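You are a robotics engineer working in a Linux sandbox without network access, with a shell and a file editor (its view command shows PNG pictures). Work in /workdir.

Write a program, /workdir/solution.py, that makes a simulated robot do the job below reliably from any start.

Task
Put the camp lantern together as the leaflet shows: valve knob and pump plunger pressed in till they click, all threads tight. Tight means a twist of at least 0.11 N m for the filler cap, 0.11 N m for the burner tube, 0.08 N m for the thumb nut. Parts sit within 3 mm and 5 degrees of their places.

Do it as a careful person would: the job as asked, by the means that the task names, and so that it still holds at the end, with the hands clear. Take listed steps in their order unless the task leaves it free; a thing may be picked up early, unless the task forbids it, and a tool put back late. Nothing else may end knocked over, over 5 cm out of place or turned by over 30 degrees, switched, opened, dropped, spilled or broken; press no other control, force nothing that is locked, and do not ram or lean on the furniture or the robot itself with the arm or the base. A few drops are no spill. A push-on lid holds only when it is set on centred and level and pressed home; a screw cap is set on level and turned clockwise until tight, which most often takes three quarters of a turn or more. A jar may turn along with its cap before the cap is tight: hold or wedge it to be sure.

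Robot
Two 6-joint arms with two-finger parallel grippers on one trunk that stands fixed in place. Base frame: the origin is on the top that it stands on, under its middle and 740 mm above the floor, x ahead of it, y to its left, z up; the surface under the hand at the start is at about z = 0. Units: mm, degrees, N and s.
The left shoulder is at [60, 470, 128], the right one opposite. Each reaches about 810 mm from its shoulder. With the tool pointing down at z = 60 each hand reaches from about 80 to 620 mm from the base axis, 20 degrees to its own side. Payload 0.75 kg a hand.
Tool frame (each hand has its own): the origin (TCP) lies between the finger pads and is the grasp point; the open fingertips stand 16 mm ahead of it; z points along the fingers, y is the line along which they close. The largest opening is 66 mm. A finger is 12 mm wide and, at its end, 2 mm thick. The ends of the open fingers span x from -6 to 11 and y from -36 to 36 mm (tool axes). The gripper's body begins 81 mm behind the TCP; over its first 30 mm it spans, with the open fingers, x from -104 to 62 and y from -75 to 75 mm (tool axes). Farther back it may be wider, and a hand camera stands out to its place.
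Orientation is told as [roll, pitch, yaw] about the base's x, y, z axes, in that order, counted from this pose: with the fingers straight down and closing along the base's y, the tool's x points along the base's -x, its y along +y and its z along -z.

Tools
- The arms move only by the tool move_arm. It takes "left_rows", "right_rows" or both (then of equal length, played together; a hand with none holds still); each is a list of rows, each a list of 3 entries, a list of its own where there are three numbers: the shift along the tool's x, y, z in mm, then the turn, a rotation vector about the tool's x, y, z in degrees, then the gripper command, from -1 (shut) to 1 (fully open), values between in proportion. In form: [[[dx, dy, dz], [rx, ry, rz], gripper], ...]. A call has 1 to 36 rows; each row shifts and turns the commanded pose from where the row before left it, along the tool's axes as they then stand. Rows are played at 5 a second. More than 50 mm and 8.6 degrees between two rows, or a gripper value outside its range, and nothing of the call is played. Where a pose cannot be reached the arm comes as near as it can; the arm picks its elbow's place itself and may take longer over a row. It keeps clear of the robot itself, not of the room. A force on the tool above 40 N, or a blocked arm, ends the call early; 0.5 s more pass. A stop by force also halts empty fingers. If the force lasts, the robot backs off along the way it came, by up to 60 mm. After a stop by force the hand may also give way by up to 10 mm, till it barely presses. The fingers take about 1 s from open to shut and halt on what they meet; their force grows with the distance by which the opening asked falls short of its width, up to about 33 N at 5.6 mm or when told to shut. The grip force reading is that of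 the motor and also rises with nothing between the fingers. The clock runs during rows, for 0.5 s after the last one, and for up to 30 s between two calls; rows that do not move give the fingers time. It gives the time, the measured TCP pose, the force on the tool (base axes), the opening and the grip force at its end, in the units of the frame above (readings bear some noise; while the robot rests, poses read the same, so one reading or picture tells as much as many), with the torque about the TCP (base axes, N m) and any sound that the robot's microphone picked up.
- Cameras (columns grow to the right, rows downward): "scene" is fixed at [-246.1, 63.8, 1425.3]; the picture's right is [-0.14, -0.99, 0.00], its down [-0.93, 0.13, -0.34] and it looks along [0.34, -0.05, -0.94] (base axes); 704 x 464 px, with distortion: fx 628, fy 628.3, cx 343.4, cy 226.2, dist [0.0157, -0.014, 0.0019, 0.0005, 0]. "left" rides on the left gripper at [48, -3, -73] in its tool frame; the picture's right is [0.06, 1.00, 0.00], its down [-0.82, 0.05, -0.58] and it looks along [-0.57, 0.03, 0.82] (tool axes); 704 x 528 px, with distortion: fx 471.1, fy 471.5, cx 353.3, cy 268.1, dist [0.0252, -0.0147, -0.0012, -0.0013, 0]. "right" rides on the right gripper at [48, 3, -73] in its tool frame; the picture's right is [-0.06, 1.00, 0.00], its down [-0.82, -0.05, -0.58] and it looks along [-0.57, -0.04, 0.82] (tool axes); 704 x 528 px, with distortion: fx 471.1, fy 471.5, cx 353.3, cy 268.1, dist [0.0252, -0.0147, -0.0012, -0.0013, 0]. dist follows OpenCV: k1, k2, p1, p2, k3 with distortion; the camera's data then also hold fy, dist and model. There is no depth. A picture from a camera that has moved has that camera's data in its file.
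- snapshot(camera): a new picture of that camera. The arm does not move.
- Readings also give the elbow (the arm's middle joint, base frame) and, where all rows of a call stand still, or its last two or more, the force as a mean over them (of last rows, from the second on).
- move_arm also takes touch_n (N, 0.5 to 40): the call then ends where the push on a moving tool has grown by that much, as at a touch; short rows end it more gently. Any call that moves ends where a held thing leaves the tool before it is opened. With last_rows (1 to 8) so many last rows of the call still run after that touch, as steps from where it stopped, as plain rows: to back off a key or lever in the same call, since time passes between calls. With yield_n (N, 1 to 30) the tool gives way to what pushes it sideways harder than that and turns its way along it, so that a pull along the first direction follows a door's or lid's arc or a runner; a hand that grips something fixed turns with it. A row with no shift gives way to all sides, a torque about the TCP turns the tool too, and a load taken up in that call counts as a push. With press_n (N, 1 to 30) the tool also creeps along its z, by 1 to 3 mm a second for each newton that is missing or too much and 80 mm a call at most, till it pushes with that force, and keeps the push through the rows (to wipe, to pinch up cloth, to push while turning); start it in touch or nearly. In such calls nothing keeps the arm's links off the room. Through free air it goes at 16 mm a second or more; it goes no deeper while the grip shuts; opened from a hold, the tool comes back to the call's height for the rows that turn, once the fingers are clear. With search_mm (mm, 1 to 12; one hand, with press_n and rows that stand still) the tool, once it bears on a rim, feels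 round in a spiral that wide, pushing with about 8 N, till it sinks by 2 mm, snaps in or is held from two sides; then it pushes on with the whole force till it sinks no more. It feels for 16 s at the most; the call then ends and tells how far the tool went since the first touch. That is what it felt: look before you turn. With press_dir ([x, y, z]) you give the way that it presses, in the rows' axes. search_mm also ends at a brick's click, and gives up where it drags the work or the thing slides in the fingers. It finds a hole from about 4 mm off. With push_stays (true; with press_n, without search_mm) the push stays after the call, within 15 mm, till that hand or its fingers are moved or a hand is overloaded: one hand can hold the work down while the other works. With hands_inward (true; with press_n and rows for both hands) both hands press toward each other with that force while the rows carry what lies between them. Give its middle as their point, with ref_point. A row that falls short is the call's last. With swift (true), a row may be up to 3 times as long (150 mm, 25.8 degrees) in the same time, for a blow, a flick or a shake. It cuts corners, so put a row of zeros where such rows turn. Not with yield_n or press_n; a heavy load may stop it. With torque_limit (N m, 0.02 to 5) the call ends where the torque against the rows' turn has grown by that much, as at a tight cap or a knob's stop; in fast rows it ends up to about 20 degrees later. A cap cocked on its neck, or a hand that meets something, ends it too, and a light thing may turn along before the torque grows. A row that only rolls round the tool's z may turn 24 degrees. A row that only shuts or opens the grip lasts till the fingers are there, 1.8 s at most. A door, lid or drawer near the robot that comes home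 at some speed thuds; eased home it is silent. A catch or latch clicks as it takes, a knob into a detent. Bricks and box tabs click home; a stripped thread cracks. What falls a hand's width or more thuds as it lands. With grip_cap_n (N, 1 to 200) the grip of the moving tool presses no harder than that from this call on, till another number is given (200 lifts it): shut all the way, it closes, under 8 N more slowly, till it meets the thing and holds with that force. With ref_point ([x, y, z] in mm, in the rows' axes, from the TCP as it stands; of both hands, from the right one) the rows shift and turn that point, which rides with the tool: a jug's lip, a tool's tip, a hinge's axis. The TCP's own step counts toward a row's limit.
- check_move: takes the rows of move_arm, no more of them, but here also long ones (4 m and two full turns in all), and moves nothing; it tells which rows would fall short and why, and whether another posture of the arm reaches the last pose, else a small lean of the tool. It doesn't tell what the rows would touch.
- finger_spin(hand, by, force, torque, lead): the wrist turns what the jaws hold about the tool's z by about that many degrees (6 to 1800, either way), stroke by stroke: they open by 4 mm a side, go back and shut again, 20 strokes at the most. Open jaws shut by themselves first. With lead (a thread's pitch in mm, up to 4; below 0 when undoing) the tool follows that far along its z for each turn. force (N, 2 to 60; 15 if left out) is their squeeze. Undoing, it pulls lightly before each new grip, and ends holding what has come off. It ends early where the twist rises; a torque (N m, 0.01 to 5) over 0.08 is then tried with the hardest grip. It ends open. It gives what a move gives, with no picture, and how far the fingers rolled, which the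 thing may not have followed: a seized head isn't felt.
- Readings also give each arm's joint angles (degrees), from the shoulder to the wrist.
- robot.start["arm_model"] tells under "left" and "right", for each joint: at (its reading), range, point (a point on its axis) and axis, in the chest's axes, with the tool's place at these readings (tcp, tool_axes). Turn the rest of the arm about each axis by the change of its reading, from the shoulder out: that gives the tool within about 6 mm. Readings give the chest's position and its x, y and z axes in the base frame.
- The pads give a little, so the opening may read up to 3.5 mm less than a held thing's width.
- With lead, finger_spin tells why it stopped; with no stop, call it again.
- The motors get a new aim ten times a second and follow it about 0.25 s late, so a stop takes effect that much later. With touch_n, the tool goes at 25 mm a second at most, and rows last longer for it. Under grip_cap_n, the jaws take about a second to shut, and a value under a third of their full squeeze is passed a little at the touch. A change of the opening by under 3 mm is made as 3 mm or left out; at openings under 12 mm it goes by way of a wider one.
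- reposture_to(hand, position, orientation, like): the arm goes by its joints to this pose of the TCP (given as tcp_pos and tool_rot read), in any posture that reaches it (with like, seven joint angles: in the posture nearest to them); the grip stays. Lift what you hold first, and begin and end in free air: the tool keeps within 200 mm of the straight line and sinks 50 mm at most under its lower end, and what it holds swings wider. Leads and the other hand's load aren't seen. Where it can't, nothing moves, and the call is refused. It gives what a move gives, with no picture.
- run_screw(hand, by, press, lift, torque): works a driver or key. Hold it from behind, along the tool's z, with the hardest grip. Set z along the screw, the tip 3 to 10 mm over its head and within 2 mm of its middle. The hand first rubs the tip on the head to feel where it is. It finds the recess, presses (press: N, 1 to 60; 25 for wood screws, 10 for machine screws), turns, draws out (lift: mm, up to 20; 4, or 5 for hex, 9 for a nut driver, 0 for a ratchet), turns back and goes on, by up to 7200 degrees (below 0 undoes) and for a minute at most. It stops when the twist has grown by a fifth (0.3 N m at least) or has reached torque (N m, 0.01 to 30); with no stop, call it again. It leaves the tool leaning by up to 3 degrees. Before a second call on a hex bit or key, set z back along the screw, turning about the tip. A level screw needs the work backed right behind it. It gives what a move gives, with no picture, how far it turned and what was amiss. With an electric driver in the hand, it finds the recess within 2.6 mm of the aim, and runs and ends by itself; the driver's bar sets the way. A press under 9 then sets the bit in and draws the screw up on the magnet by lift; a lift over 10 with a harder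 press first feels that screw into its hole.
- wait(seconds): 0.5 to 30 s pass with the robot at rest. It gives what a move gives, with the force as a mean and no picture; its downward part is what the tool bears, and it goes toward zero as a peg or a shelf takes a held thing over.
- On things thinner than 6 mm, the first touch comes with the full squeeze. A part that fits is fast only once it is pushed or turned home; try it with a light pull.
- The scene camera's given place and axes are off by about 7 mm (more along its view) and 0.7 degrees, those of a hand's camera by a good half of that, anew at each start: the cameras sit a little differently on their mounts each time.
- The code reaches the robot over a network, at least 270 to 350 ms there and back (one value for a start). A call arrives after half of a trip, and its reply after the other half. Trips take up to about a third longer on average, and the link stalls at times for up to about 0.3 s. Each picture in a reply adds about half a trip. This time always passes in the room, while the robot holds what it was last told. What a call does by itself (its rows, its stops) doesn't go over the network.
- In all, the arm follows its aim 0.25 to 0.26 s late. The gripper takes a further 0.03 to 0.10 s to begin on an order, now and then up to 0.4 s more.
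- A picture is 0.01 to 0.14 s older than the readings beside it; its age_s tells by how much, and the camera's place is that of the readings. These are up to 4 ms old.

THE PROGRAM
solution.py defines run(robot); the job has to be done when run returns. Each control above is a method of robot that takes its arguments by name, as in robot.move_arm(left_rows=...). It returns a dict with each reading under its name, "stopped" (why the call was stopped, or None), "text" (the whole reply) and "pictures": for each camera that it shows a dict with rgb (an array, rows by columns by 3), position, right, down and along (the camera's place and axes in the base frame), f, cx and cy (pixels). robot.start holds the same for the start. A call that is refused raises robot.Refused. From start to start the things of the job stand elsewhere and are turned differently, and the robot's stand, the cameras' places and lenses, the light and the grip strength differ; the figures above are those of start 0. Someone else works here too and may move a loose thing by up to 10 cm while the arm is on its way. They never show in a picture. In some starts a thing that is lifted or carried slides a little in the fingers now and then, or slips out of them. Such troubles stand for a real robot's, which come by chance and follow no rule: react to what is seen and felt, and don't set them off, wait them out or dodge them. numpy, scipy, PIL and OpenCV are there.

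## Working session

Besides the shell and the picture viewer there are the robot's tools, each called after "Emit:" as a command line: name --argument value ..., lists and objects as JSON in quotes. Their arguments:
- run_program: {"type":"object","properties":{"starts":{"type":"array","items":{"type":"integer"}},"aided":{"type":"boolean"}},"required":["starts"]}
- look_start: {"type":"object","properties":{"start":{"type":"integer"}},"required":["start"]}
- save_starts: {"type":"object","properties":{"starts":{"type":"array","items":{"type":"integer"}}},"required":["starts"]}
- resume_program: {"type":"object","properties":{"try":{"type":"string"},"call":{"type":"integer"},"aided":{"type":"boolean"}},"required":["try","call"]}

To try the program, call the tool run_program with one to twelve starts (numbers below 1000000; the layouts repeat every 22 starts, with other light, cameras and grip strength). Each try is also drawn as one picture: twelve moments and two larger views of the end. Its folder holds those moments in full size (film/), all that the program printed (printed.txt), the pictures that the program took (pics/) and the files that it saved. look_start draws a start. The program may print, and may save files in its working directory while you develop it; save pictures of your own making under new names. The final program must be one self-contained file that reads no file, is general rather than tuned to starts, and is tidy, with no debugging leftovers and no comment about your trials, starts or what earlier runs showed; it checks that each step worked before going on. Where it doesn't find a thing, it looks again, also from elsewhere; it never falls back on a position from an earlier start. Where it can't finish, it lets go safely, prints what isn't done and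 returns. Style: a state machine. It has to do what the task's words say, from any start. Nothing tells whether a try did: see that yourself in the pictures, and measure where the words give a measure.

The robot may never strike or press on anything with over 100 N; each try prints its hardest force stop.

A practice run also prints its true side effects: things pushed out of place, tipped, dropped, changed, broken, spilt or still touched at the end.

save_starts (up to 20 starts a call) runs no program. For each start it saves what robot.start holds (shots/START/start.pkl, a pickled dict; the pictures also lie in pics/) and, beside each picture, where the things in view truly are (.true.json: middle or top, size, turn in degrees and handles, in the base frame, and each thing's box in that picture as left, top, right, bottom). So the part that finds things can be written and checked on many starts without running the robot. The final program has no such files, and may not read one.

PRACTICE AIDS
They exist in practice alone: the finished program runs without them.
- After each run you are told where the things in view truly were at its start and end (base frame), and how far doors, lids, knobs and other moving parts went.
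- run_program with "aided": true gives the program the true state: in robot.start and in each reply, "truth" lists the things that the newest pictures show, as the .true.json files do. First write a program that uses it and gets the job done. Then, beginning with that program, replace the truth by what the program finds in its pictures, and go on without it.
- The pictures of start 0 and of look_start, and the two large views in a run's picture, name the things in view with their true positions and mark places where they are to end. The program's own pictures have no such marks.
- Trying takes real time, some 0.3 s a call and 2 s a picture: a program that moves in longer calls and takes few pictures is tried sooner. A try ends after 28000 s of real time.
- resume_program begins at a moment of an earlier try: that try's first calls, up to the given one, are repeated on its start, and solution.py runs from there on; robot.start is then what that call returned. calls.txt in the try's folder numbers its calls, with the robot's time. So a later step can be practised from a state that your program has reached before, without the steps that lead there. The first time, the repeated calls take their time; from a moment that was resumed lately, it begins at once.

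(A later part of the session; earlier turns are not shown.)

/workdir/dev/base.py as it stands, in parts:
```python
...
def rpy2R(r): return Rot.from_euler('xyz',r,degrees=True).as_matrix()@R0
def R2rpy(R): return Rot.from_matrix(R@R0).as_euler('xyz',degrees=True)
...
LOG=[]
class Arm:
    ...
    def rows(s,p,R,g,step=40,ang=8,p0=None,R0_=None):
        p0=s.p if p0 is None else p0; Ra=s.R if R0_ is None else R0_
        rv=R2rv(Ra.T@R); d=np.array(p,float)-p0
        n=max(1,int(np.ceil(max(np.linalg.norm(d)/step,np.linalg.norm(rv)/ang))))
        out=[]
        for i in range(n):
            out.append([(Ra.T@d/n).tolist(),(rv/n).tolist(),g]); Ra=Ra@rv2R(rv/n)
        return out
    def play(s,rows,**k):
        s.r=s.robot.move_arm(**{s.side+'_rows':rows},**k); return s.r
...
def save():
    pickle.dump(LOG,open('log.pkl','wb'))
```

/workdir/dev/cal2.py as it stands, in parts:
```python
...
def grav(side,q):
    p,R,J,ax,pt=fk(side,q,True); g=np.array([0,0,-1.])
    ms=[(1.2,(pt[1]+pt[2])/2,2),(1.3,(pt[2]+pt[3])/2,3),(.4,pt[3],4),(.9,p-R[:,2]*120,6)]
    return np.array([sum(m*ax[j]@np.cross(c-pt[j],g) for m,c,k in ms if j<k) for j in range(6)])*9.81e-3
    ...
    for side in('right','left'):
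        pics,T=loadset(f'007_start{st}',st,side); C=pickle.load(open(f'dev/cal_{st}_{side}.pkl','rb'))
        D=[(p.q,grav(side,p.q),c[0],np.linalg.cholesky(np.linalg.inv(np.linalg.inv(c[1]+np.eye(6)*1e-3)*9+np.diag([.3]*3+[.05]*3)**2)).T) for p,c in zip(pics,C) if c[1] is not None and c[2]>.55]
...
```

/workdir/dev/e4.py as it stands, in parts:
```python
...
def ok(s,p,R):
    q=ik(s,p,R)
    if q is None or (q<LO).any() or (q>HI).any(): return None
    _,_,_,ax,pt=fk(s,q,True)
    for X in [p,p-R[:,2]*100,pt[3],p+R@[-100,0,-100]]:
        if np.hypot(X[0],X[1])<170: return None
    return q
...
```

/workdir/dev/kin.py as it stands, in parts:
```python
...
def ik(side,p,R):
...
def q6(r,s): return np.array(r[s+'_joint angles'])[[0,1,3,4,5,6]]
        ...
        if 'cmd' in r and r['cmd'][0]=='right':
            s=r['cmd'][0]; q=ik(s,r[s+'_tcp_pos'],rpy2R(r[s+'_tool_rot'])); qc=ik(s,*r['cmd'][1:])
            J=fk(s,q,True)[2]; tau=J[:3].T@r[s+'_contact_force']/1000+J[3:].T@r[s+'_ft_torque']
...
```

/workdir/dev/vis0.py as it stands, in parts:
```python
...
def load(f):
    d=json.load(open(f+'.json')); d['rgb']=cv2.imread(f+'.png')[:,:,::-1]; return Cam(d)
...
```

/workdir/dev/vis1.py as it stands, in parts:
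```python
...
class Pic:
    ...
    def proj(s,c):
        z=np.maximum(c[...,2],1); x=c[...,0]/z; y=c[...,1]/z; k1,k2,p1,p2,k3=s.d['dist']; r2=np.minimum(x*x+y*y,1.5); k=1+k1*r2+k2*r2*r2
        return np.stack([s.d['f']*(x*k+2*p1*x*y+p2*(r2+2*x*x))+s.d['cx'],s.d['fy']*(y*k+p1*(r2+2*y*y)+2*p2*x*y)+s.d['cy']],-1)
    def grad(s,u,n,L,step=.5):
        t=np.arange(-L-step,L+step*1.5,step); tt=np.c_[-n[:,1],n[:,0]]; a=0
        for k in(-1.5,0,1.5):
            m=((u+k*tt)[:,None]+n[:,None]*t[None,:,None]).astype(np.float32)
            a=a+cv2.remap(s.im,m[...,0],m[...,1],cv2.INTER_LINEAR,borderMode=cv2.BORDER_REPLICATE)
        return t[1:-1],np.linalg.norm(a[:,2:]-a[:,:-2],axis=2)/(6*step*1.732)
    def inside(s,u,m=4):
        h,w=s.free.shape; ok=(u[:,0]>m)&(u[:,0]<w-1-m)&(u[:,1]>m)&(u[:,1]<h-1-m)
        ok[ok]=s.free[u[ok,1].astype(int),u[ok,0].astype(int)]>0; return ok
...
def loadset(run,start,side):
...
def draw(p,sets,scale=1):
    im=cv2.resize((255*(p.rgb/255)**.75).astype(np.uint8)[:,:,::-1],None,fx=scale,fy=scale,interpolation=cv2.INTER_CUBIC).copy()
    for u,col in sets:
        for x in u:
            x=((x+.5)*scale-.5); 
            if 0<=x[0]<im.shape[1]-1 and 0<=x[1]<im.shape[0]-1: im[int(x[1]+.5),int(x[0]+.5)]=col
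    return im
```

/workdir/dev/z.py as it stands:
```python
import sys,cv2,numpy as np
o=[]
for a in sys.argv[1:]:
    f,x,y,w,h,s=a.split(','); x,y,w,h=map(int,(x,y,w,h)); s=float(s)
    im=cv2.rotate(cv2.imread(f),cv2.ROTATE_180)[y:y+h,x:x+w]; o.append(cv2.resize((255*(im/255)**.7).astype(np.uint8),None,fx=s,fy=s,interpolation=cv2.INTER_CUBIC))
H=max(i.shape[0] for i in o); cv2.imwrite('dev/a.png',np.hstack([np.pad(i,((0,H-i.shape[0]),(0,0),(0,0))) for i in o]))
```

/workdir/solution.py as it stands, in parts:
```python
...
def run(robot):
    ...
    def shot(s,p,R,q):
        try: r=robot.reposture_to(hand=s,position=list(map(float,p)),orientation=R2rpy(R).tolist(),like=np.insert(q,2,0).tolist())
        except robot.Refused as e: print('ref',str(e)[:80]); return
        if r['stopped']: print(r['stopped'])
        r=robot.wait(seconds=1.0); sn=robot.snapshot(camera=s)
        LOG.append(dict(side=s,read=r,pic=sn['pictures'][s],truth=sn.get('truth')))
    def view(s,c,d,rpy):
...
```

View /workdir/dev/a.png

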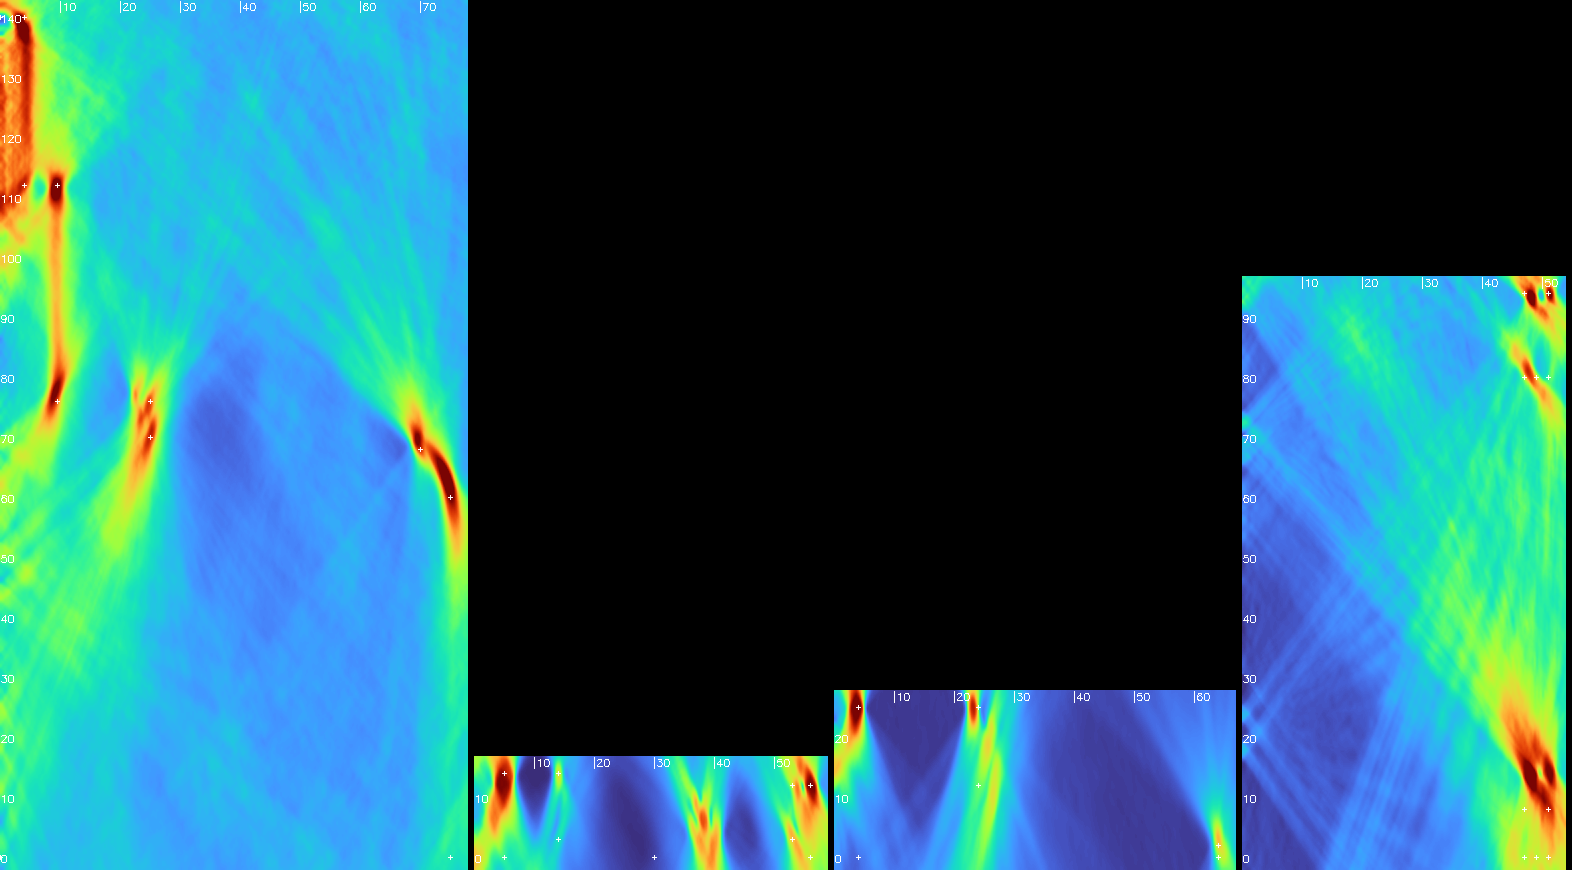

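```bash
cd /workdir; python3 dev/evid.py "steel collar,mesh mantle,filler cap,valve knob,thumb nut,burner tube" 8 | cut -c1-330; cp dev/a.png dev/b.png; P=runs/007_start15/pics; python3 dev/z.py $P/266_left.png,470,380,200,140,3 $P/271_left.png,230,230,150,140,3 runs/007_start5/pics/086_right.png,10,370,130,130,3.2;  python3 -c "
import cv2,numpy as np
a=cv2.imread('dev/a.png');b=cv2.imread('dev/b.png');W=max(a.shape[1],b.shape[1])
cv2.imwrite('dev/a.png',np.vstack([np.pad(i,((0,0),(0,W-i.shape[1]),(0,0))) for i in (b,a)]))"
```

```text
steel collar [(0.4, -1.8), (25.7, -1.3), (27.3, -0.6), (25.1, 0.9), (28.2, 1.2), (24.9, 3.1), (24.2, 5.6), (26.3, 6.6), (24.3, 7.7), (24.1, 10.1), (28.1, 11.2), (28.7, 12.2), (-0.1, 16.6), (28.9, 18.7), (28.7, 22.1), (28.7, 23.6), (28.7, 25.6), (25.1, 27.6), (28.3, 29.7), (28.3, 31.8), (28.8, 36.6), (25.2, 41.8), (28.2, 42.6)]
mesh mantle [(14.4, 0.8), (16.4, 6.6), (16.9, 8.3), (17.2, 9.2), (17.9, 24.6), (17.4, 27.9), (-0.1, 30.7), (17.3, 30.7), (2.3, 34.3), (3.9, 36.9), (10.8, 38.9), (17.2, 39.2), (16.4, 41.6), (7.3, 45.2), (14.1, 45.9)]
filler cap [(15.3, 1.1), (15.8, 7.4), (15.7, 13.6), (14.9, 17.1), (13.1, 19.2)]
valve knob [(11.1, -1.6), (13.3, 1.4), (13.6, 4.6), (13.7, 9.9), (13.1, 18.3), (11.1, 20.6)]
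thumb nut [(1.3, -1.3), (2.6, 0.6), (12.4, 1.7), (3.9, 2.2), (2.6, 3.9), (-0.1, 4.8), (3.2, 7.6), (12.9, 7.8), (4.8, 9.4), (7.6, 11.8), (9.2, 13.1), (1.4, 13.9), (1.4, 16.2), (12.1, 16.4), (-0.1, 17.2), (5.1, 18.2), (4.6, 19.6), (11.4, 19.7), (7.1, 19.8), (-0.1, 21.6), (10.8, 21.7), (-0.1, 23.3), (7.1, 24.8), (2.1, 27.8)]
burner tube [(8.2, -2.1), (0.8, -1.8), (12.3, 0.9), (4.2, 1.6), (9.1, 2.8), (9.8, 4.7), (4.9, 7.1), (0.4, 8.4), (5.6, 9.1), (4.6, 9.8), (5.8, 10.3), (1.1, 10.4), (12.8, 10.6), (-0.1, 11.3), (6.1, 12.7), (12.7, 12.9), (3.9, 13.9), (-0.1, 15.9), (12.2, 20.4), (7.1, 20.6), (9.6, 24.2), (7.6, 25.3), (7.1, 28.4), (7.2, 30.6)]
```

View /workdir/dev/a.png

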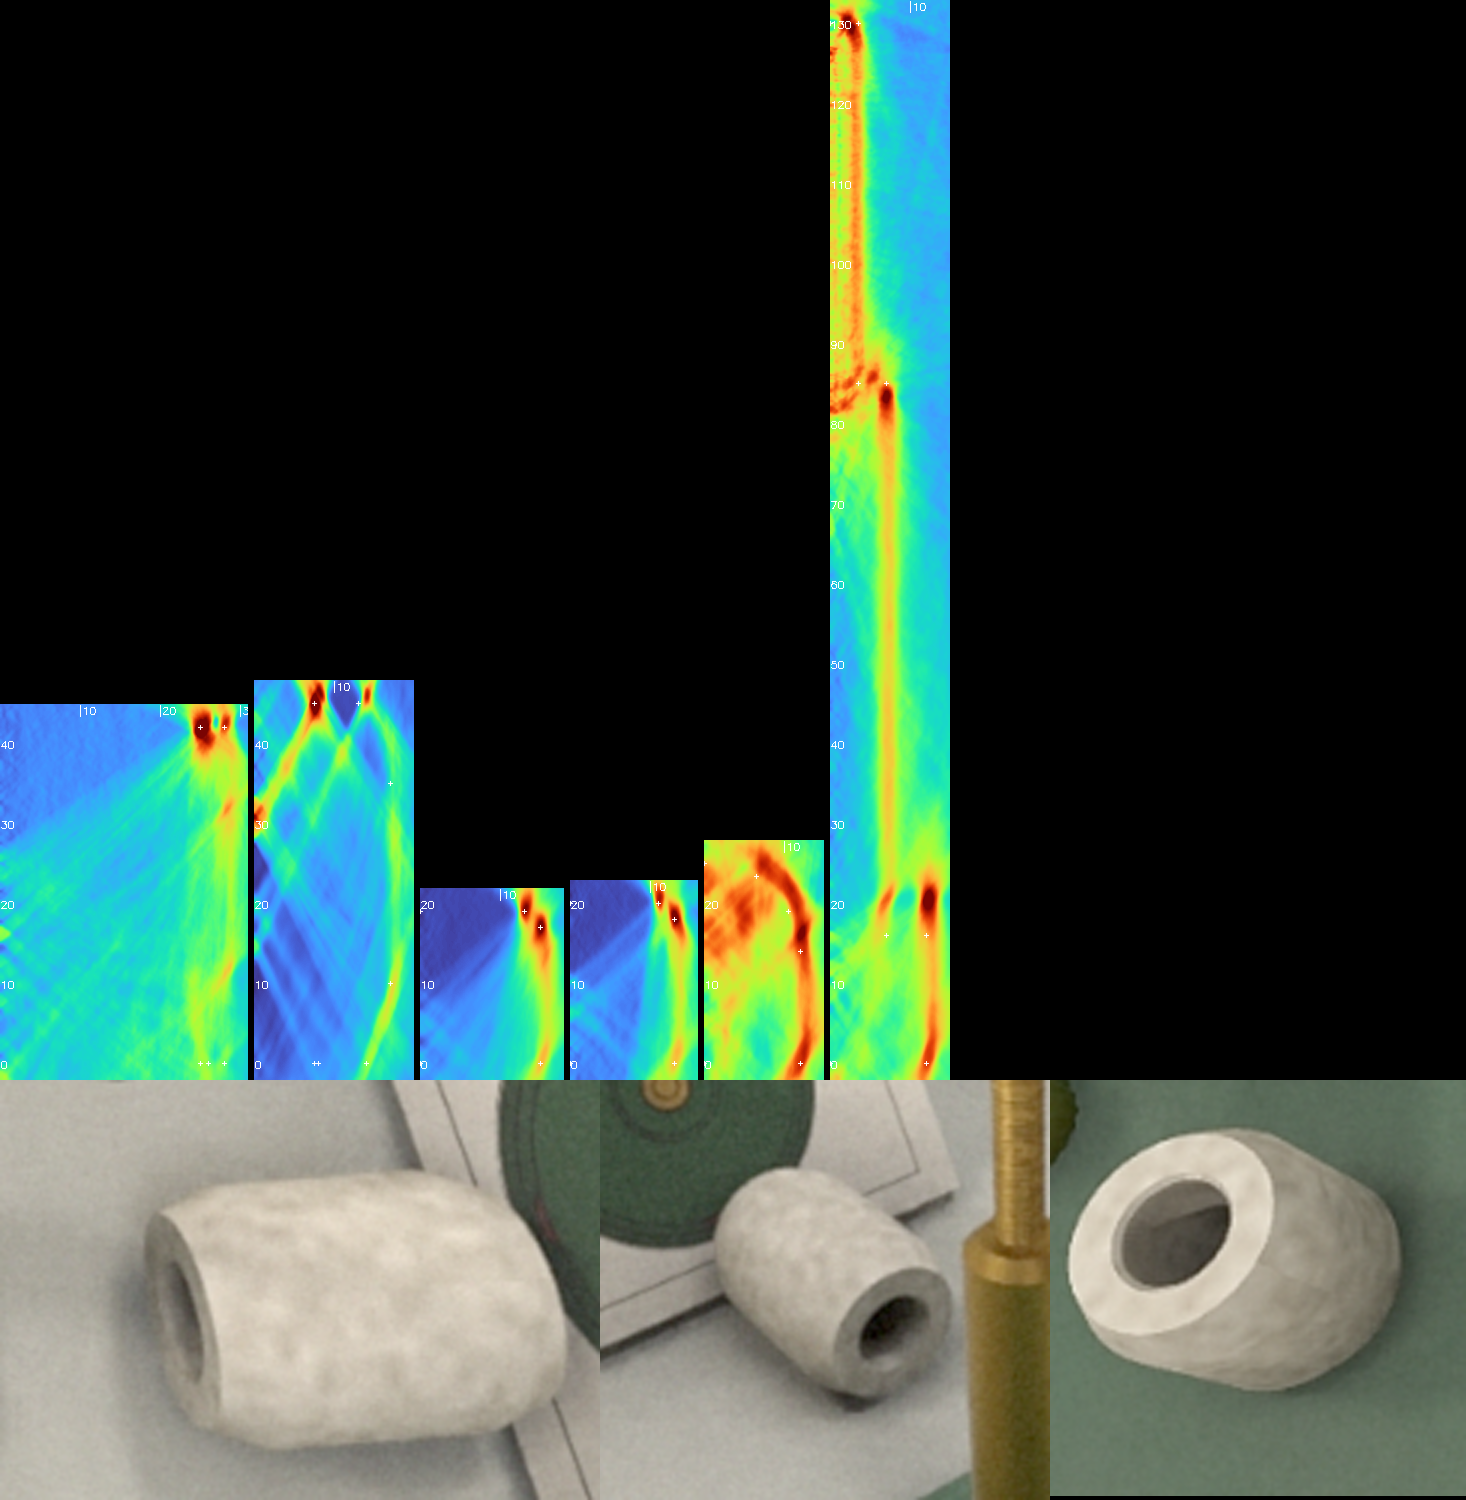

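```bash
cd /workdir
cat > dev/e5.py <<'E'
import sys; sys.path.insert(0,'/workdir/dev')
from kin import *
def run(robot):
    rng=np.random.default_rng(2)
    A={s:Arm(robot,s) for s in('left','right')}
    def Z(g=1.): return [[0,0,0],[0,0,0],g]
    def sync(a):
        a.cp,a.cR=np.round(a.p)+[0,0,10],rpy2R(np.round(R2rpy(a.R)))
        a.r=robot.reposture_to(hand=a.side,position=a.cp.tolist(),orientation=R2rpy(a.cR).tolist())
    def go(a,p,R,rest=0,g=1.,tag='',step=40):
        a.play(a.rows(p,R,g,p0=a.cp,R0_=a.cR,step=step)+[Z(g)]*rest); a.cp=np.array(p,float); a.cR=R
        if 'reach' in a.r['text'] or a.r['stopped']: print(a.side,p,[l for l in a.r['text'].split('\n') if 'reach' in l],a.r['stopped']); sync(a)
        LOG.append(dict(side=a.side,read=a.r,cmd=(a.cp,a.cR),tag=tag,rest=rest))
    L,R=A['left'],A['right']; sync(L); sync(R)
    def snap(s,tag): LOG.append(dict(side=s,read=LOG[-1]['read'],pic=robot.snapshot(camera=s)['pictures'][s],tag=tag))
    go(L,[130,250,150],rpy2R([0,20,-90]))
    go(R,[250,-330,300],rpy2R([0,0,0]))
    for g in(1,.4,-.2,-.7,-1):
        go(L,L.cp,L.cR,8,g); snap('left','finger')
    go(L,[280,260,250],rpy2R([0,0,0]))
    go(R,[130,-250,150],rpy2R([0,20,90]))
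    for g in(1,.4,-.2,-.7,-1):
        go(R,R.cp,R.cR,8,g); snap('right','finger')
    go(R,[250,-160,260],rpy2R([0,0,0]))
    go(L,[280,130,260],rpy2R([0,-55,-95]),2)
    for yaw in(0,45,90,130):
        go(R,[250,-160,240],rpy2R([0,0,yaw]),3); snap('left','other')
    go(L,[280,260,250],rpy2R([0,0,0]))
    for P in([200,-90,200],[200,-90,290],[180,-60,60]):
        Rr=rpy2R([0,0,70]); P=np.array(P,float); go(R,[P[0],P[1],250],Rr); go(R,P,Rr)
        for i in range(70):
            d=rng.normal(0,[.6,1.5,3,6][i%4],3); p=P+np.clip(R.cp-P+d,-12,12)
            go(R,p,Rr,int(rng.integers(0,3)),tag='small')
        for i in range(6):
            go(R,P+[*rng.normal(0,20,2),40],Rr,tag='up')
            for z in(30,20,12,6,0): go(R,P+[0,0,z],Rr,tag='down',step=5 if i%2 else 40)
        go(R,[P[0],P[1],250],Rr)
    save()
E
cp dev/e5.py solution.py
```

```text
(no output)
```

Emit:
run_program --starts '[5]'

```text
start 5: the program ran to its end; ended at 493 s after 365 calls; force stops 0; side effects: none; picture: runs/008_start5/film.png
truly, at the start (base frame, mm): lantern tank middle [305.0, -91.0, 70.0], turned 19.0 degrees; steel collar middle [436.0, 272.0, 25.0], turned -146.0 degrees; burner pan middle [283.0, -428.0, 13.0], turned -90.0 degrees; mesh mantle middle [340.0, 80.0, 29.0], turned -90.0 degrees; lantern globe middle [445.0, -305.0, 56.0], turned -164.0 degrees; globe guard middle [428.0, -428.0, 53.0], turned -90.0 degrees; lantern hood middle [290.0, -280.0, 19.0], turned -90.0 degrees; filler cap middle [281.0, 157.0, 16.0], turned 98.0 degrees; valve knob middle [225.0, 184.0, 13.0], turned -11.0 degrees; pump plunger middle [336.0, 235.0, 16.0], turned -180.0 degrees; burner tube middle [410.0, 80.0, 71.0], turned -90.0 degrees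; thumb nut middle [392.0, 124.0, 19.0], turned 81.0 degrees; green parts board middle [345.0, 150.0, 12.0], turned -90.0 degrees; blue parts board middle [358.0, -353.0, 3.0], turned -90.0 degrees; lantern leaflet middle [629.0, 213.0, 133.0], turned -91.0 degrees; teal t-shirt middle [619.0, -313.0, 30.0], its own corners (two of the hem, then the upper outer ends) [[627.0, -351.0, 4.0], [572.0, -338.0, 1.0], [615.0, -250.0, 1.0], [685.0, -375.0, 1.0]], the middle of its top edge [661.0, -315.0, 3.0], 20% lying open
truly, at the end (base frame, mm): lantern tank middle [305.0, -91.0, 70.0], turned 19.0 degrees; steel collar middle [436.0, 272.0, 25.0], turned -146.0 degrees; burner pan middle [283.0, -428.0, 13.0], turned -90.0 degrees; mesh mantle middle [340.0, 80.0, 29.0], turned -90.0 degrees; lantern globe middle [445.0, -305.0, 56.0], turned -164.0 degrees; globe guard middle [428.0, -428.0, 53.0], turned -90.0 degrees; lantern hood middle [290.0, -280.0, 19.0], turned -90.0 degrees; filler cap middle [281.0, 157.0, 16.0], turned 98.0 degrees; valve knob middle [225.0, 184.0, 13.0], turned -11.0 degrees; pump plunger middle [336.0, 235.0, 16.0], turned -180.0 degrees; burner tube middle [410.0, 80.0, 71.0], turned -90.0 degrees; thumb nut middle [392.0, 124.0, 19.0], turned 81.0 degrees; green parts board middle [345.0, 150.0, 12.0], turned -90.0 degrees; lantern leaflet middle [629.0, 213.0, 133.0], turned -91.0 degrees; blue parts board middle [358.0, -353.0, 3.0], turned -90.0 degrees
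right [146.07 -56.83 100.  ] ["right hand out of reach, approached as far as the arm can: row 2 (row 2: the arm would meet the robot's body; short by 19.0 mm and 0.0 degrees)"] None
```

```bash
cd /workdir; D=$(ls -d runs/* | tail -1); echo $D; python3 - <<E
import pickle,cv2,numpy as np
L=pickle.load(open('$D/log.pkl','rb')); P=[l for l in L if 'pic' in l]
print([(l['side'],l['read'][l['side']+'_gripper_width']) for l in P[:10]])
ims=[(255*(P[i]['pic']['rgb'][:,:,::-1]/255)**.55).astype(np.uint8) for i in (0,3,10,11,12,13)]
ims[2:]=[cv2.rotate(i,cv2.ROTATE_180) for i in ims[2:]]
cv2.imwrite('dev/a.png',np.vstack([np.hstack(ims[i:i+2]) for i in(0,2,4)]))
E
```

```text
runs/008_start5
[('left', 66.0), ('left', 46.0), ('left', 26.0), ('left', 10.0), ('left', 0.0), ('right', 66.0), ('right', 46.0), ('right', 26.0), ('right', 10.0), ('right', 0.0)]
```

View /workdir/dev/a.png

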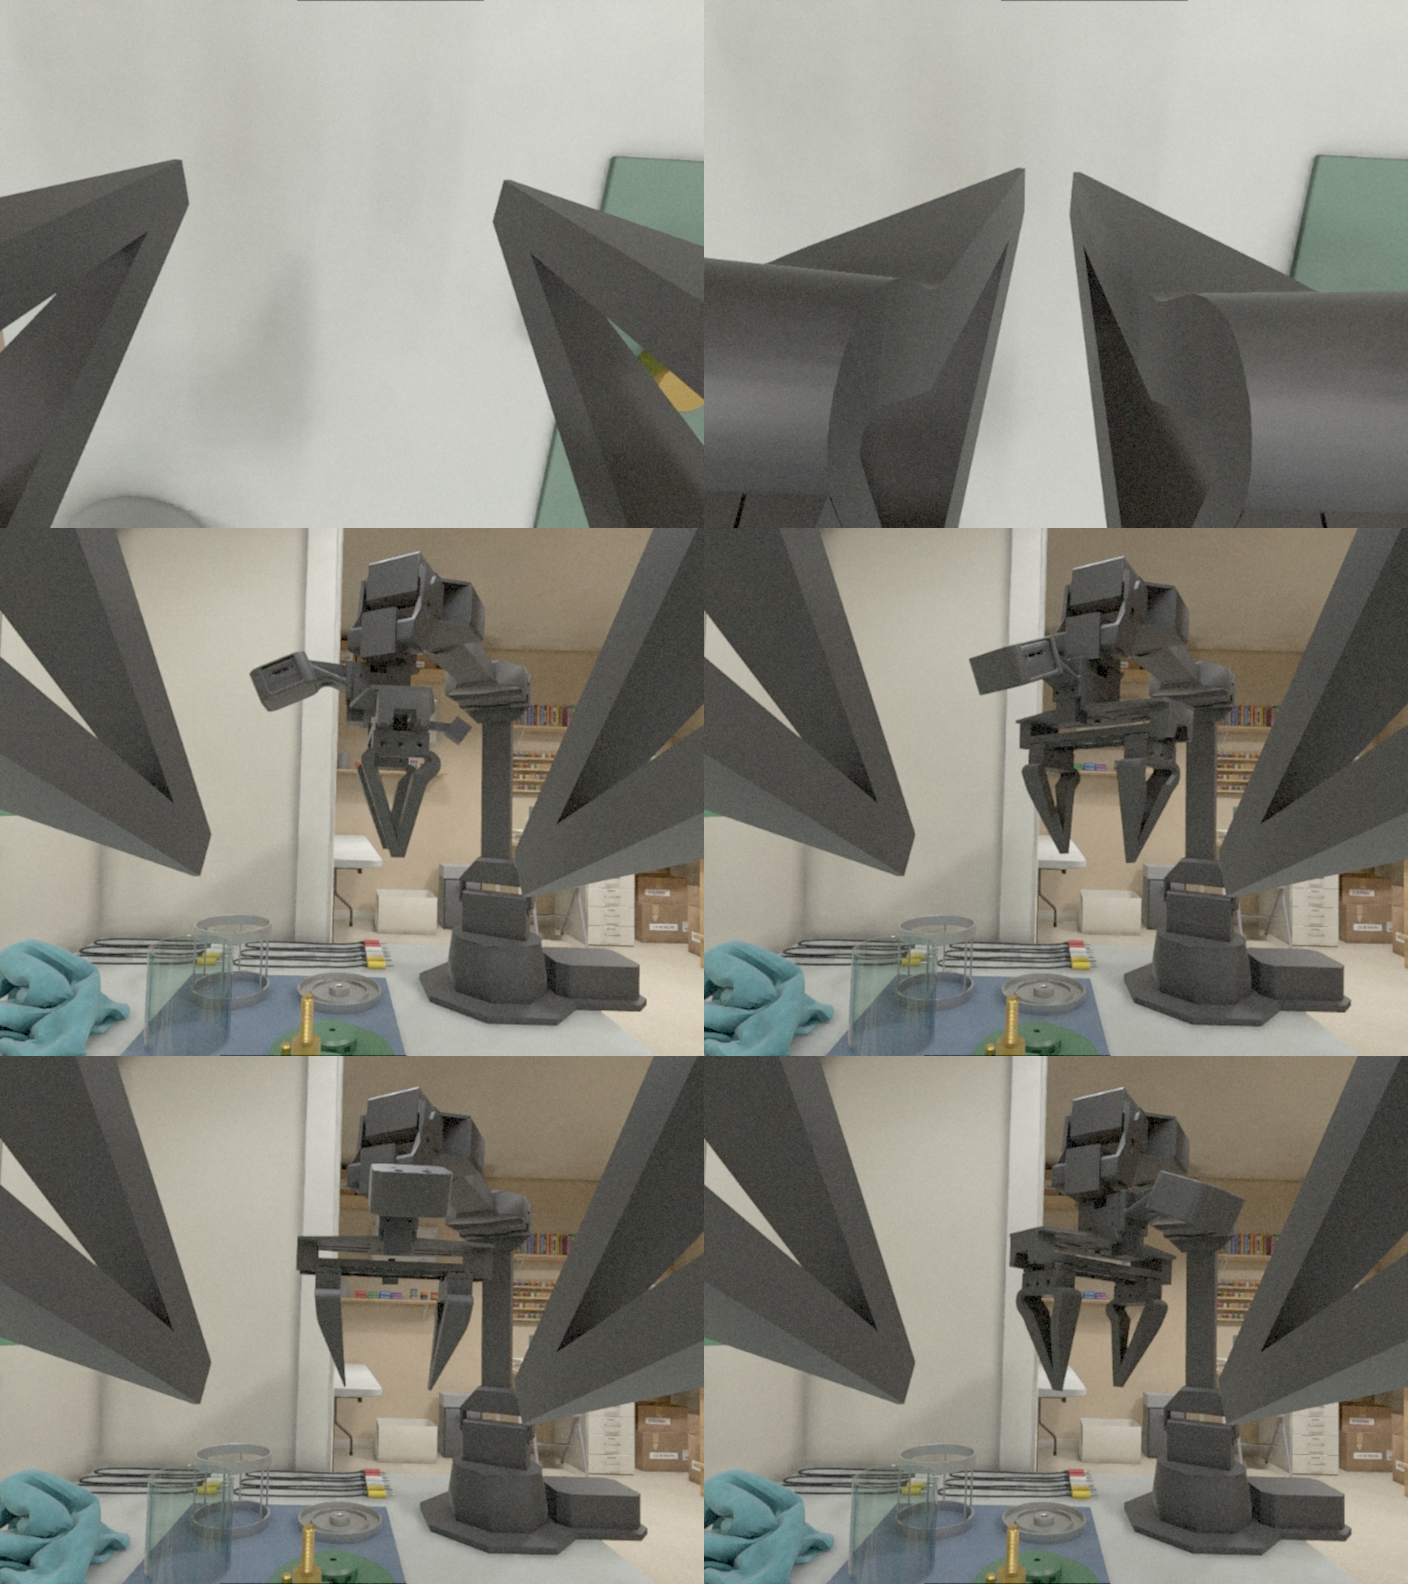

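```bash
cd /workdir; cat > dev/fing2.py <<'E'
import sys; sys.path.insert(0,'/workdir/dev')
from cal2 import *
L=pickle.load(open('runs/008_start5/log.pkl','rb')); P=[l for l in L if 'pic' in l][:10]
ALL=pickle.load(open('dev/all.pkl','rb')); TH={s:th for st,s,th,_ in ALL if st==5}
pics=[]
for l in P:
    p=Pic(l['pic']); s=l['side']; r=l['read']; p.side=s; p.w=r[s+'_gripper_width']
    p.mount=inv(T4(rpy2R(r[s+'_tool_rot']),r[s+'_tcp_pos']))@p.T0; pics.append(p)
M0={s:[p for p in pics if p.side==s][0].mount for s in TH}
def lines(g,w):
    a,zt,t,xr,yr,xo,to,y0=g
    out=[]
    for sg in(-1,1):
        f=lambda x,y,z: np.array([x,sg*(w/2+y+y0),z])
        out+=[(f(a,0,zt),f(xr,yr,-30)),(f(a,0,zt),f(-a,0,zt)),(f(-a,t,zt),f(-xo,to,-10))]
    return out
F=np.linspace(.12,.88,25)[:,None]
def pts(x,p):
    M=M0[p.side]@ex(x[8:14] if p.side=='left' else x[14:20]); X=np.vstack([a+F*(b-a) for a,b in lines(x[:8],p.w)])
    return p.proj(app(inv(M),X))
x=np.r_[5,16,2,20,0,13,10,0,TH['left'][:6],TH['right'][:6]]; x0=x.copy()
for Lr in(25,20,12,8,5,3,3):
    D=[]
    for p in pics:
        if p.w<5: continue
        u=pts(x,p); t=np.repeat(u[24::25]-u[::25],25,0); t/=np.linalg.norm(t,axis=1)[:,None]; n=np.c_[-t[:,1],t[:,0]]
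        tt,g=p.grad(u,n,Lr); k=g[:,1:-1].argmax(1)+1; i=np.arange(len(u)); a,b,c=g[i,k-1],g[i,k],g[i,k+1]; d=tt[k]+.25*(a-c)/np.minimum(a-2*b+c,-1e-6)
        D.append((p,u+n*d[:,None],n,p.inside(u)&(b>.1)))
    def f(x): return np.r_[np.concatenate([((pts(x,p)-tg)*n).sum(1)[ok] for p,tg,n,ok in D])/3,(x-x0)[8:]/np.tile([.7]*3+[.15]*3,2)*.5,(x[1]-16)*1]
    r=least_squares(f,x,loss='cauchy',f_scale=Lr/15); x=r.x
print(x[:8],'\n',x[8:]-x0[8:],np.median(abs(r.fun))*3)
print({s:(m@ex(np.zeros(6))).round(4).tolist() for s,m in M0.items()})
cv2.imwrite('dev/a.png',np.hstack([draw(p,[(pts(x,p),(0,0,255))]) for p in (pics[1],pics[7])]))
E
python3 dev/fing2.py
cat > dev/fric.py <<'E'
import sys; sys.path.insert(0,'/workdir/dev')
from kin import *
L=[l for l in pickle.load(open('runs/008_start5/log.pkl','rb')) if 'cmd' in l and l['side']=='right']
s='right'; Q=np.array([(ik(s,l['read'][s+'_tcp_pos'],rpy2R(l['read'][s+'_tool_rot']))+q6(l['read'],s))/2 for l in L]); C=np.array([ik(s,*l['cmd']) for l in L]); tag=np.array([l['tag'] for l in L])
W,H=460,300; im=np.full((2*H,3*W,3),255,np.uint8)
for j in range(6):
    o=np.array([(j%3)*W+W//2,(j//3)*H+H//2]); sx=[80,45,60,200,80,80][j]; sy=[100,50,60,150,100,100][j]
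    cv2.line(im,tuple(o-[W//2-5,0]),tuple(o+[W//2-5,0]),(0,0,0)); cv2.line(im,tuple(o-[0,H//2-5]),tuple(o+[0,H//2-5]),(0,0,0)); cv2.putText(im,f'j{j+1} x:cmd-q_prev y:moved',tuple(o-[220,130]),0,.5,(0,0,0))
    for k in range(-3,4): cv2.circle(im,(int(o[0]+k*sx),o[1]),2,(0,0,0),-1) if abs(k*sx)<W/2 else 0; cv2.circle(im,(o[0],int(o[1]-k*sy)),2,(0,0,0),-1) if abs(k*sy)<H/2 else 0
    for i in range(1,len(L)):
        if tag[i] in('small','down'):
            x,y=(C[i,j]-Q[i-1,j])*sx,-(Q[i,j]-Q[i-1,j])*sy; z=L[i]['cmd'][0][2]
            if abs(x)<W/2 and abs(y)<H/2: cv2.circle(im,(int(o[0]+x),int(o[1]+y)),2,(255,0,0) if z<120 else (0,160,0) if z<255 else (0,0,255),-1)
cv2.imwrite('dev/b.png',im)
for i in np.nonzero(tag=='up')[0][[0,1,2,7,8,14]]:
    print('desc',[(np.array(l['read'][s+'_tcp_pos'])-l['cmd'][0]).round(1).tolist() for l in L[i:i+6]])
E
python3 dev/fric.py;  python3 -c "
import cv2,numpy as np
a=cv2.imread('dev/a.png');b=cv2.imread('dev/b.png');W=max(a.shape[1],b.shape[1])
cv2.imwrite('dev/a.png',np.vstack([np.pad(i,((0,0),(0,W-i.shape[1]),(0,0))) for i in (b,a)]))"
```

```text
[-0.53 11.57  0.02 17.13 -0.59  7.31  2.22  0.32] 
 [ 0.85 -3.13  0.02 -0.01  0.22 -0.11 -1.38 -1.8  -1.35  0.02  0.29 -0.3 ] 0.22874859614784318
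{'right': [[-0.0584, -0.8176, -0.5728, 48.5887], [0.9983, -0.0481, -0.0331, 3.3293], [-0.0005, -0.5738, 0.819, -73.0572], [0.0, 0.0, 0.0, 1.0]], 'left': [[0.0608, -0.8157, -0.5753, 48.0563], [0.9981, 0.05, 0.0346, -3.6133], [0.0005, -0.5763, 0.8172, -72.551], [0.0, 0.0, 0.0, 1.0]]}
desc [[-0.4, 0.8, -15.2], [1.4, 3.5, -14.9], [1.6, 3.7, -13.6], [1.5, 3.8, -12.2], [1.1, 3.0, -13.6], [0.9, 2.3, -14.0]]
desc [[0.2, 1.1, -21.1], [0.8, -3.0, -6.5], [-0.4, 0.2, -2.7], [-0.3, 0.5, -1.0], [-0.4, 0.1, -1.7], [-0.2, 0.9, -1.7]]
desc [[1.7, 6.6, -13.9], [-4.0, -0.6, -5.5], [-2.9, 2.3, -1.6], [-1.9, 1.5, -3.2], [-2.1, 0.5, -4.1], [-1.0, 1.6, -1.6]]
desc [[3.0, 6.2, -18.2], [-1.0, -1.3, -4.8], [0.4, 2.3, -7.3], [1.3, 3.9, -11.3], [1.2, 4.0, -15.5], [1.5, 3.6, -15.4]]
desc [[1.7, -1.5, -2.5], [-0.2, 6.6, -11.4], [0.6, 4.2, -14.3], [0.5, 3.8, -15.4], [0.7, 4.2, -15.7], [0.9, 4.6, -15.8]]
desc [[-2.8, -4.7, -18.7], [-0.2, -2.6, -17.4], [-0.2, -2.3, -12.8], [-0.2, -2.2, -8.4], [0.2, -1.1, -4.3], [0.0, -0.7, -2.3]]
```

View /workdir/dev/a.png

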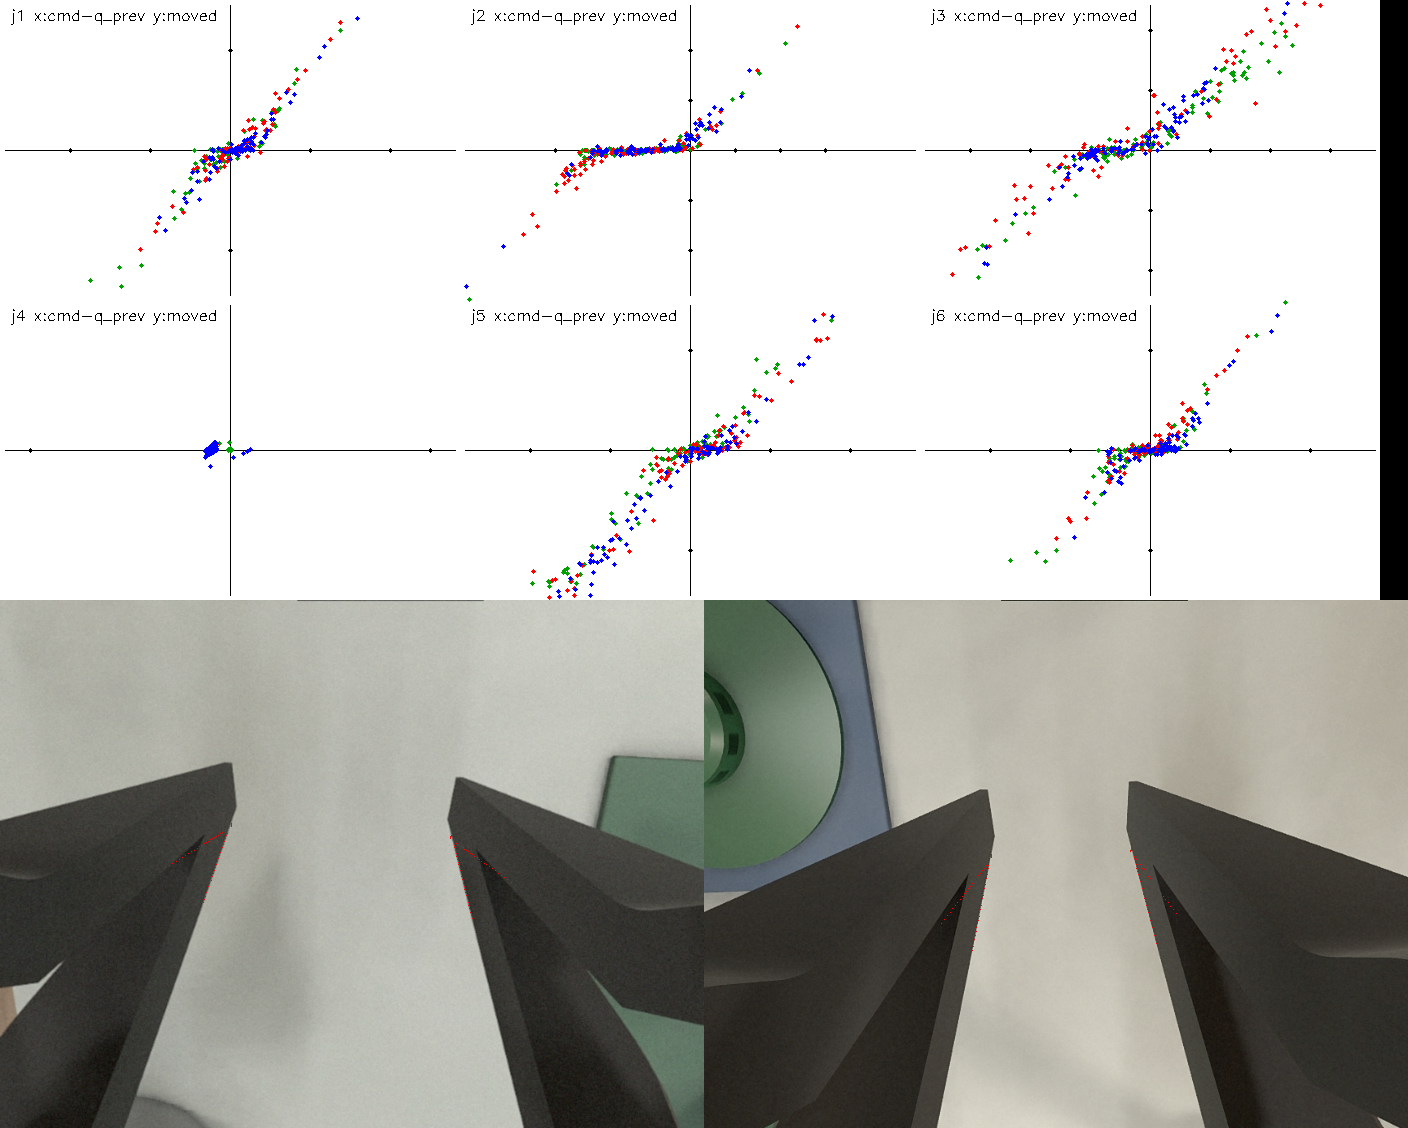

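```bash
cd /workdir
sed -i 's/f=lambda x,y,z: np.array(\[x,sg/f=lambda x,y,z: np.array([-x,sg/; s/x=np.r_\[5,16,2,20,0,13,10,0/x=np.r_[5.5,16,2,21,0,15,10,0/; s/(x\[1\]-16)\*1\]/(x[1]-16)*.1]/' dev/fing2.py; python3 dev/fing2.py | head -2
```

```text
[ 4.95 12.29  1.82 20.22  4.32  9.46 11.74 -0.08] 
 [ 0.2   4.46  1.18  0.01  0.35 -0.23 -0.52  5.29 -0.02 -0.3   0.   -0.23] 0.1502868594025087
```

View /workdir/dev/a.png

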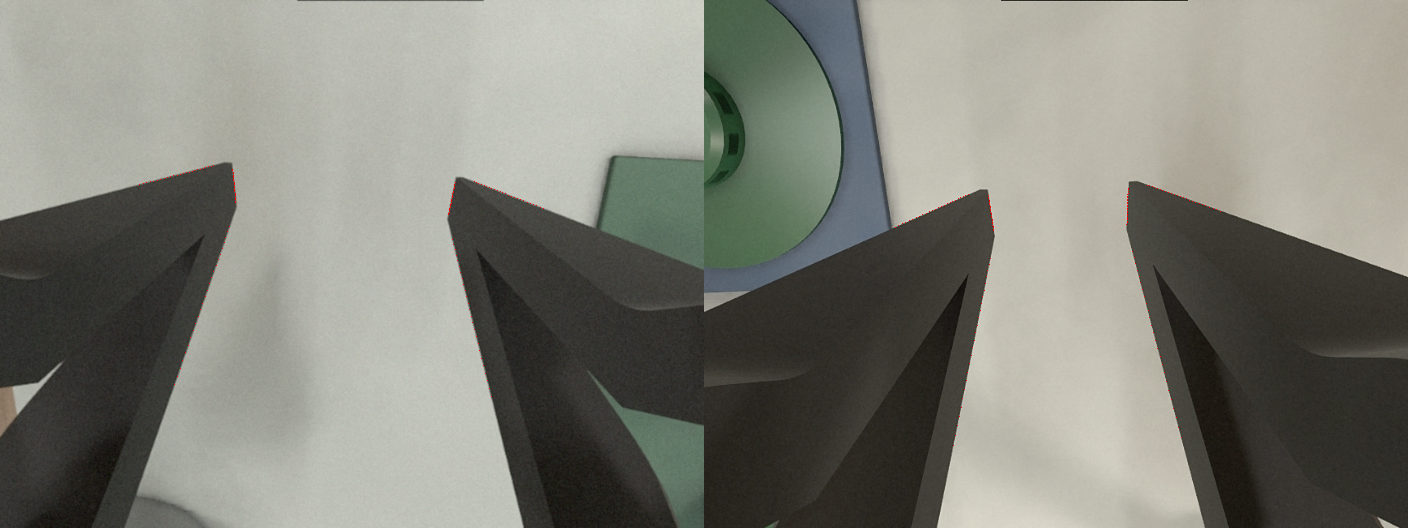

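```bash
cd /workdir; cat > dev/fing3.py <<'E'
import sys; sys.path.insert(0,'/workdir/dev')
from cal2 import *
L=pickle.load(open('runs/008_start5/log.pkl','rb')); P=[l for l in L if 'pic' in l][:10]
ALL=pickle.load(open('dev/all.pkl','rb')); K=[(st,s) for st,s,_,_ in ALL]
pics=[]
for l in P:
    p=Pic(l['pic']); p.k=K.index((5,l['side'])); p.w=l['read'][l['side']+'_gripper_width']; pics.append(p)
M0=[]
for k,(st,s,th,_) in enumerate(ALL):
    ps,_=loadset(f'007_start{st}',st,s); M0.append(ps[0].mount@ex(th[:6]))
    d=dict(ps[0].d); d['rgb']=np.median([p.rgb for p in ps],axis=0).astype(np.uint8); p=Pic(d); p.k=k; p.w=66; pics+=[p]*2
def lines(g,w):
    xn,xf,zt,t,xr,yr,xo,to,y0=g; out=[]
    for sg in(-1,1):
        f=lambda x,y,z: np.array([x,sg*(w/2+y+y0),z])
        out+=[(f(xf,0,zt),f(xr,yr,-30)),(f(xf,0,zt),f(xn,0,zt)),(f(xn,t,zt),f(xo,to,-15))]
    return out
F=np.linspace(.12,.88,25)[:,None]
def pts(x,p):
    M=M0[p.k]@ex(x[9+6*p.k:15+6*p.k]); X=np.vstack([a+F*(b-a) for a,b in lines(x[:9],p.w)])
    return p.proj(app(inv(M),X))
x=np.r_[9,-1,15,1.8,-16,4,14,13,0,np.zeros(36)]
for Lr in(20,20,12,8,5,3,3):
    D=[]
    for p in pics:
        if p.w<5: continue
        u=pts(x,p); t=np.repeat(u[24::25]-u[::25],25,0); t/=np.linalg.norm(t,axis=1)[:,None]; n=np.c_[-t[:,1],t[:,0]]
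        tt,g=p.grad(u,n,Lr); k=g[:,1:-1].argmax(1)+1; i=np.arange(len(u)); a,b,c=g[i,k-1],g[i,k],g[i,k+1]; d=tt[k]+.25*(a-c)/np.minimum(a-2*b+c,-1e-6)
        D.append((p,u+n*d[:,None],n,p.inside(u)&(b>.1)))
    def f(x): return np.r_[np.concatenate([((pts(x,p)-tg)*n).sum(1)[ok] for p,tg,n,ok in D])/3,x[9:]/np.tile([1]*3+[.15]*3,6)*.1]
    r=least_squares(f,x,loss='cauchy',f_scale=Lr/10); x=r.x
print(x[:9],'\n',x[9:].reshape(6,6),np.median(abs(r.fun))*3)
E
python3 dev/fing3.py
```

```text
[  9.21  -0.71  14.83   1.77 -16.89   4.57  15.25  14.99  -0.08] 
 [[ 0.5  -0.2  -0.29 -0.16  0.12 -0.21]
 [-0.83 -0.52  1.36 -0.06  0.41 -0.14]
 [ 0.58  0.   -0.46 -0.14 -0.25 -0.05]
 [-1.05  0.27 -0.07 -0.07  0.47 -0.35]
 [ 0.74 -0.49 -0.   -0.07 -0.08 -0.17]
 [-1.01  0.77 -0.51 -0.02  0.58 -0.29]] 0.09833525333888202
```

```bash
cd /workdir
cat > dev/evid2.py <<'E'
import sys; sys.path.insert(0,'/workdir/dev')
from cal2 import *
ALL=pickle.load(open('dev/all.pkl','rb'))
V=[];VL=[]
for st,side,th,Ts in ALL:
    pics,T=loadset(f'007_start{st}',st,side)
    for p,Tt in zip(pics,Ts):
        p.T=Tt; t=T['lantern tank']; M=T4(Rz(np.radians(t['yaw'])),[*t['centre'][:2],0])
        if np.linalg.norm(p.T[:3,3]-t['centre'])<330: V.append((p,M))
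        t=T['green parts board']; M=T4(np.eye(3),[*t['centre'][:2],0])
        if side=='left' and st==15 and p.T[2,3]<260: VL.append((p,M))
def plane(V,z,R,K,c=(0,0)):
    x,y=np.meshgrid(np.arange(-R,R+1e-6,1/K)+c[0],np.arange(-R,R+1e-6,1/K)+c[1]); A=[]
    for p,M in V:
        u=p.proj(app(inv(p.T)@M,np.stack([x,y,0*x+z],-1))); ok=p.inside(u.reshape(-1,2)).reshape(x.shape); u=u.astype(np.float32)
        A.append(np.where(ok[...,None],cv2.remap(p.rgb,u[...,0],u[...,1],1),np.nan))
    im=(255*(np.nan_to_num(np.nanmedian(A,0))/255)**.7).astype(np.uint8)[:,:,::-1].copy()
    for k in range(-200,200,10):
        cv2.putText(im,'|%d'%k,(int((k+R-c[0])*K)-1,10),0,.3,(255,255,255)); cv2.putText(im,'-%d'%k if k>=0 else '- %d'%k,(0,int((k+R-c[1])*K)+3),0,.3,(255,255,255))
    return im
cv2.imwrite('dev/a.png',np.hstack([plane(V,70,75,3.2),plane(V,83,75,3.2),plane(VL,22,50,4.8,(50,-10))]))
E
python3 dev/evid2.py 2>/dev/null
```

```text
(no output)
```

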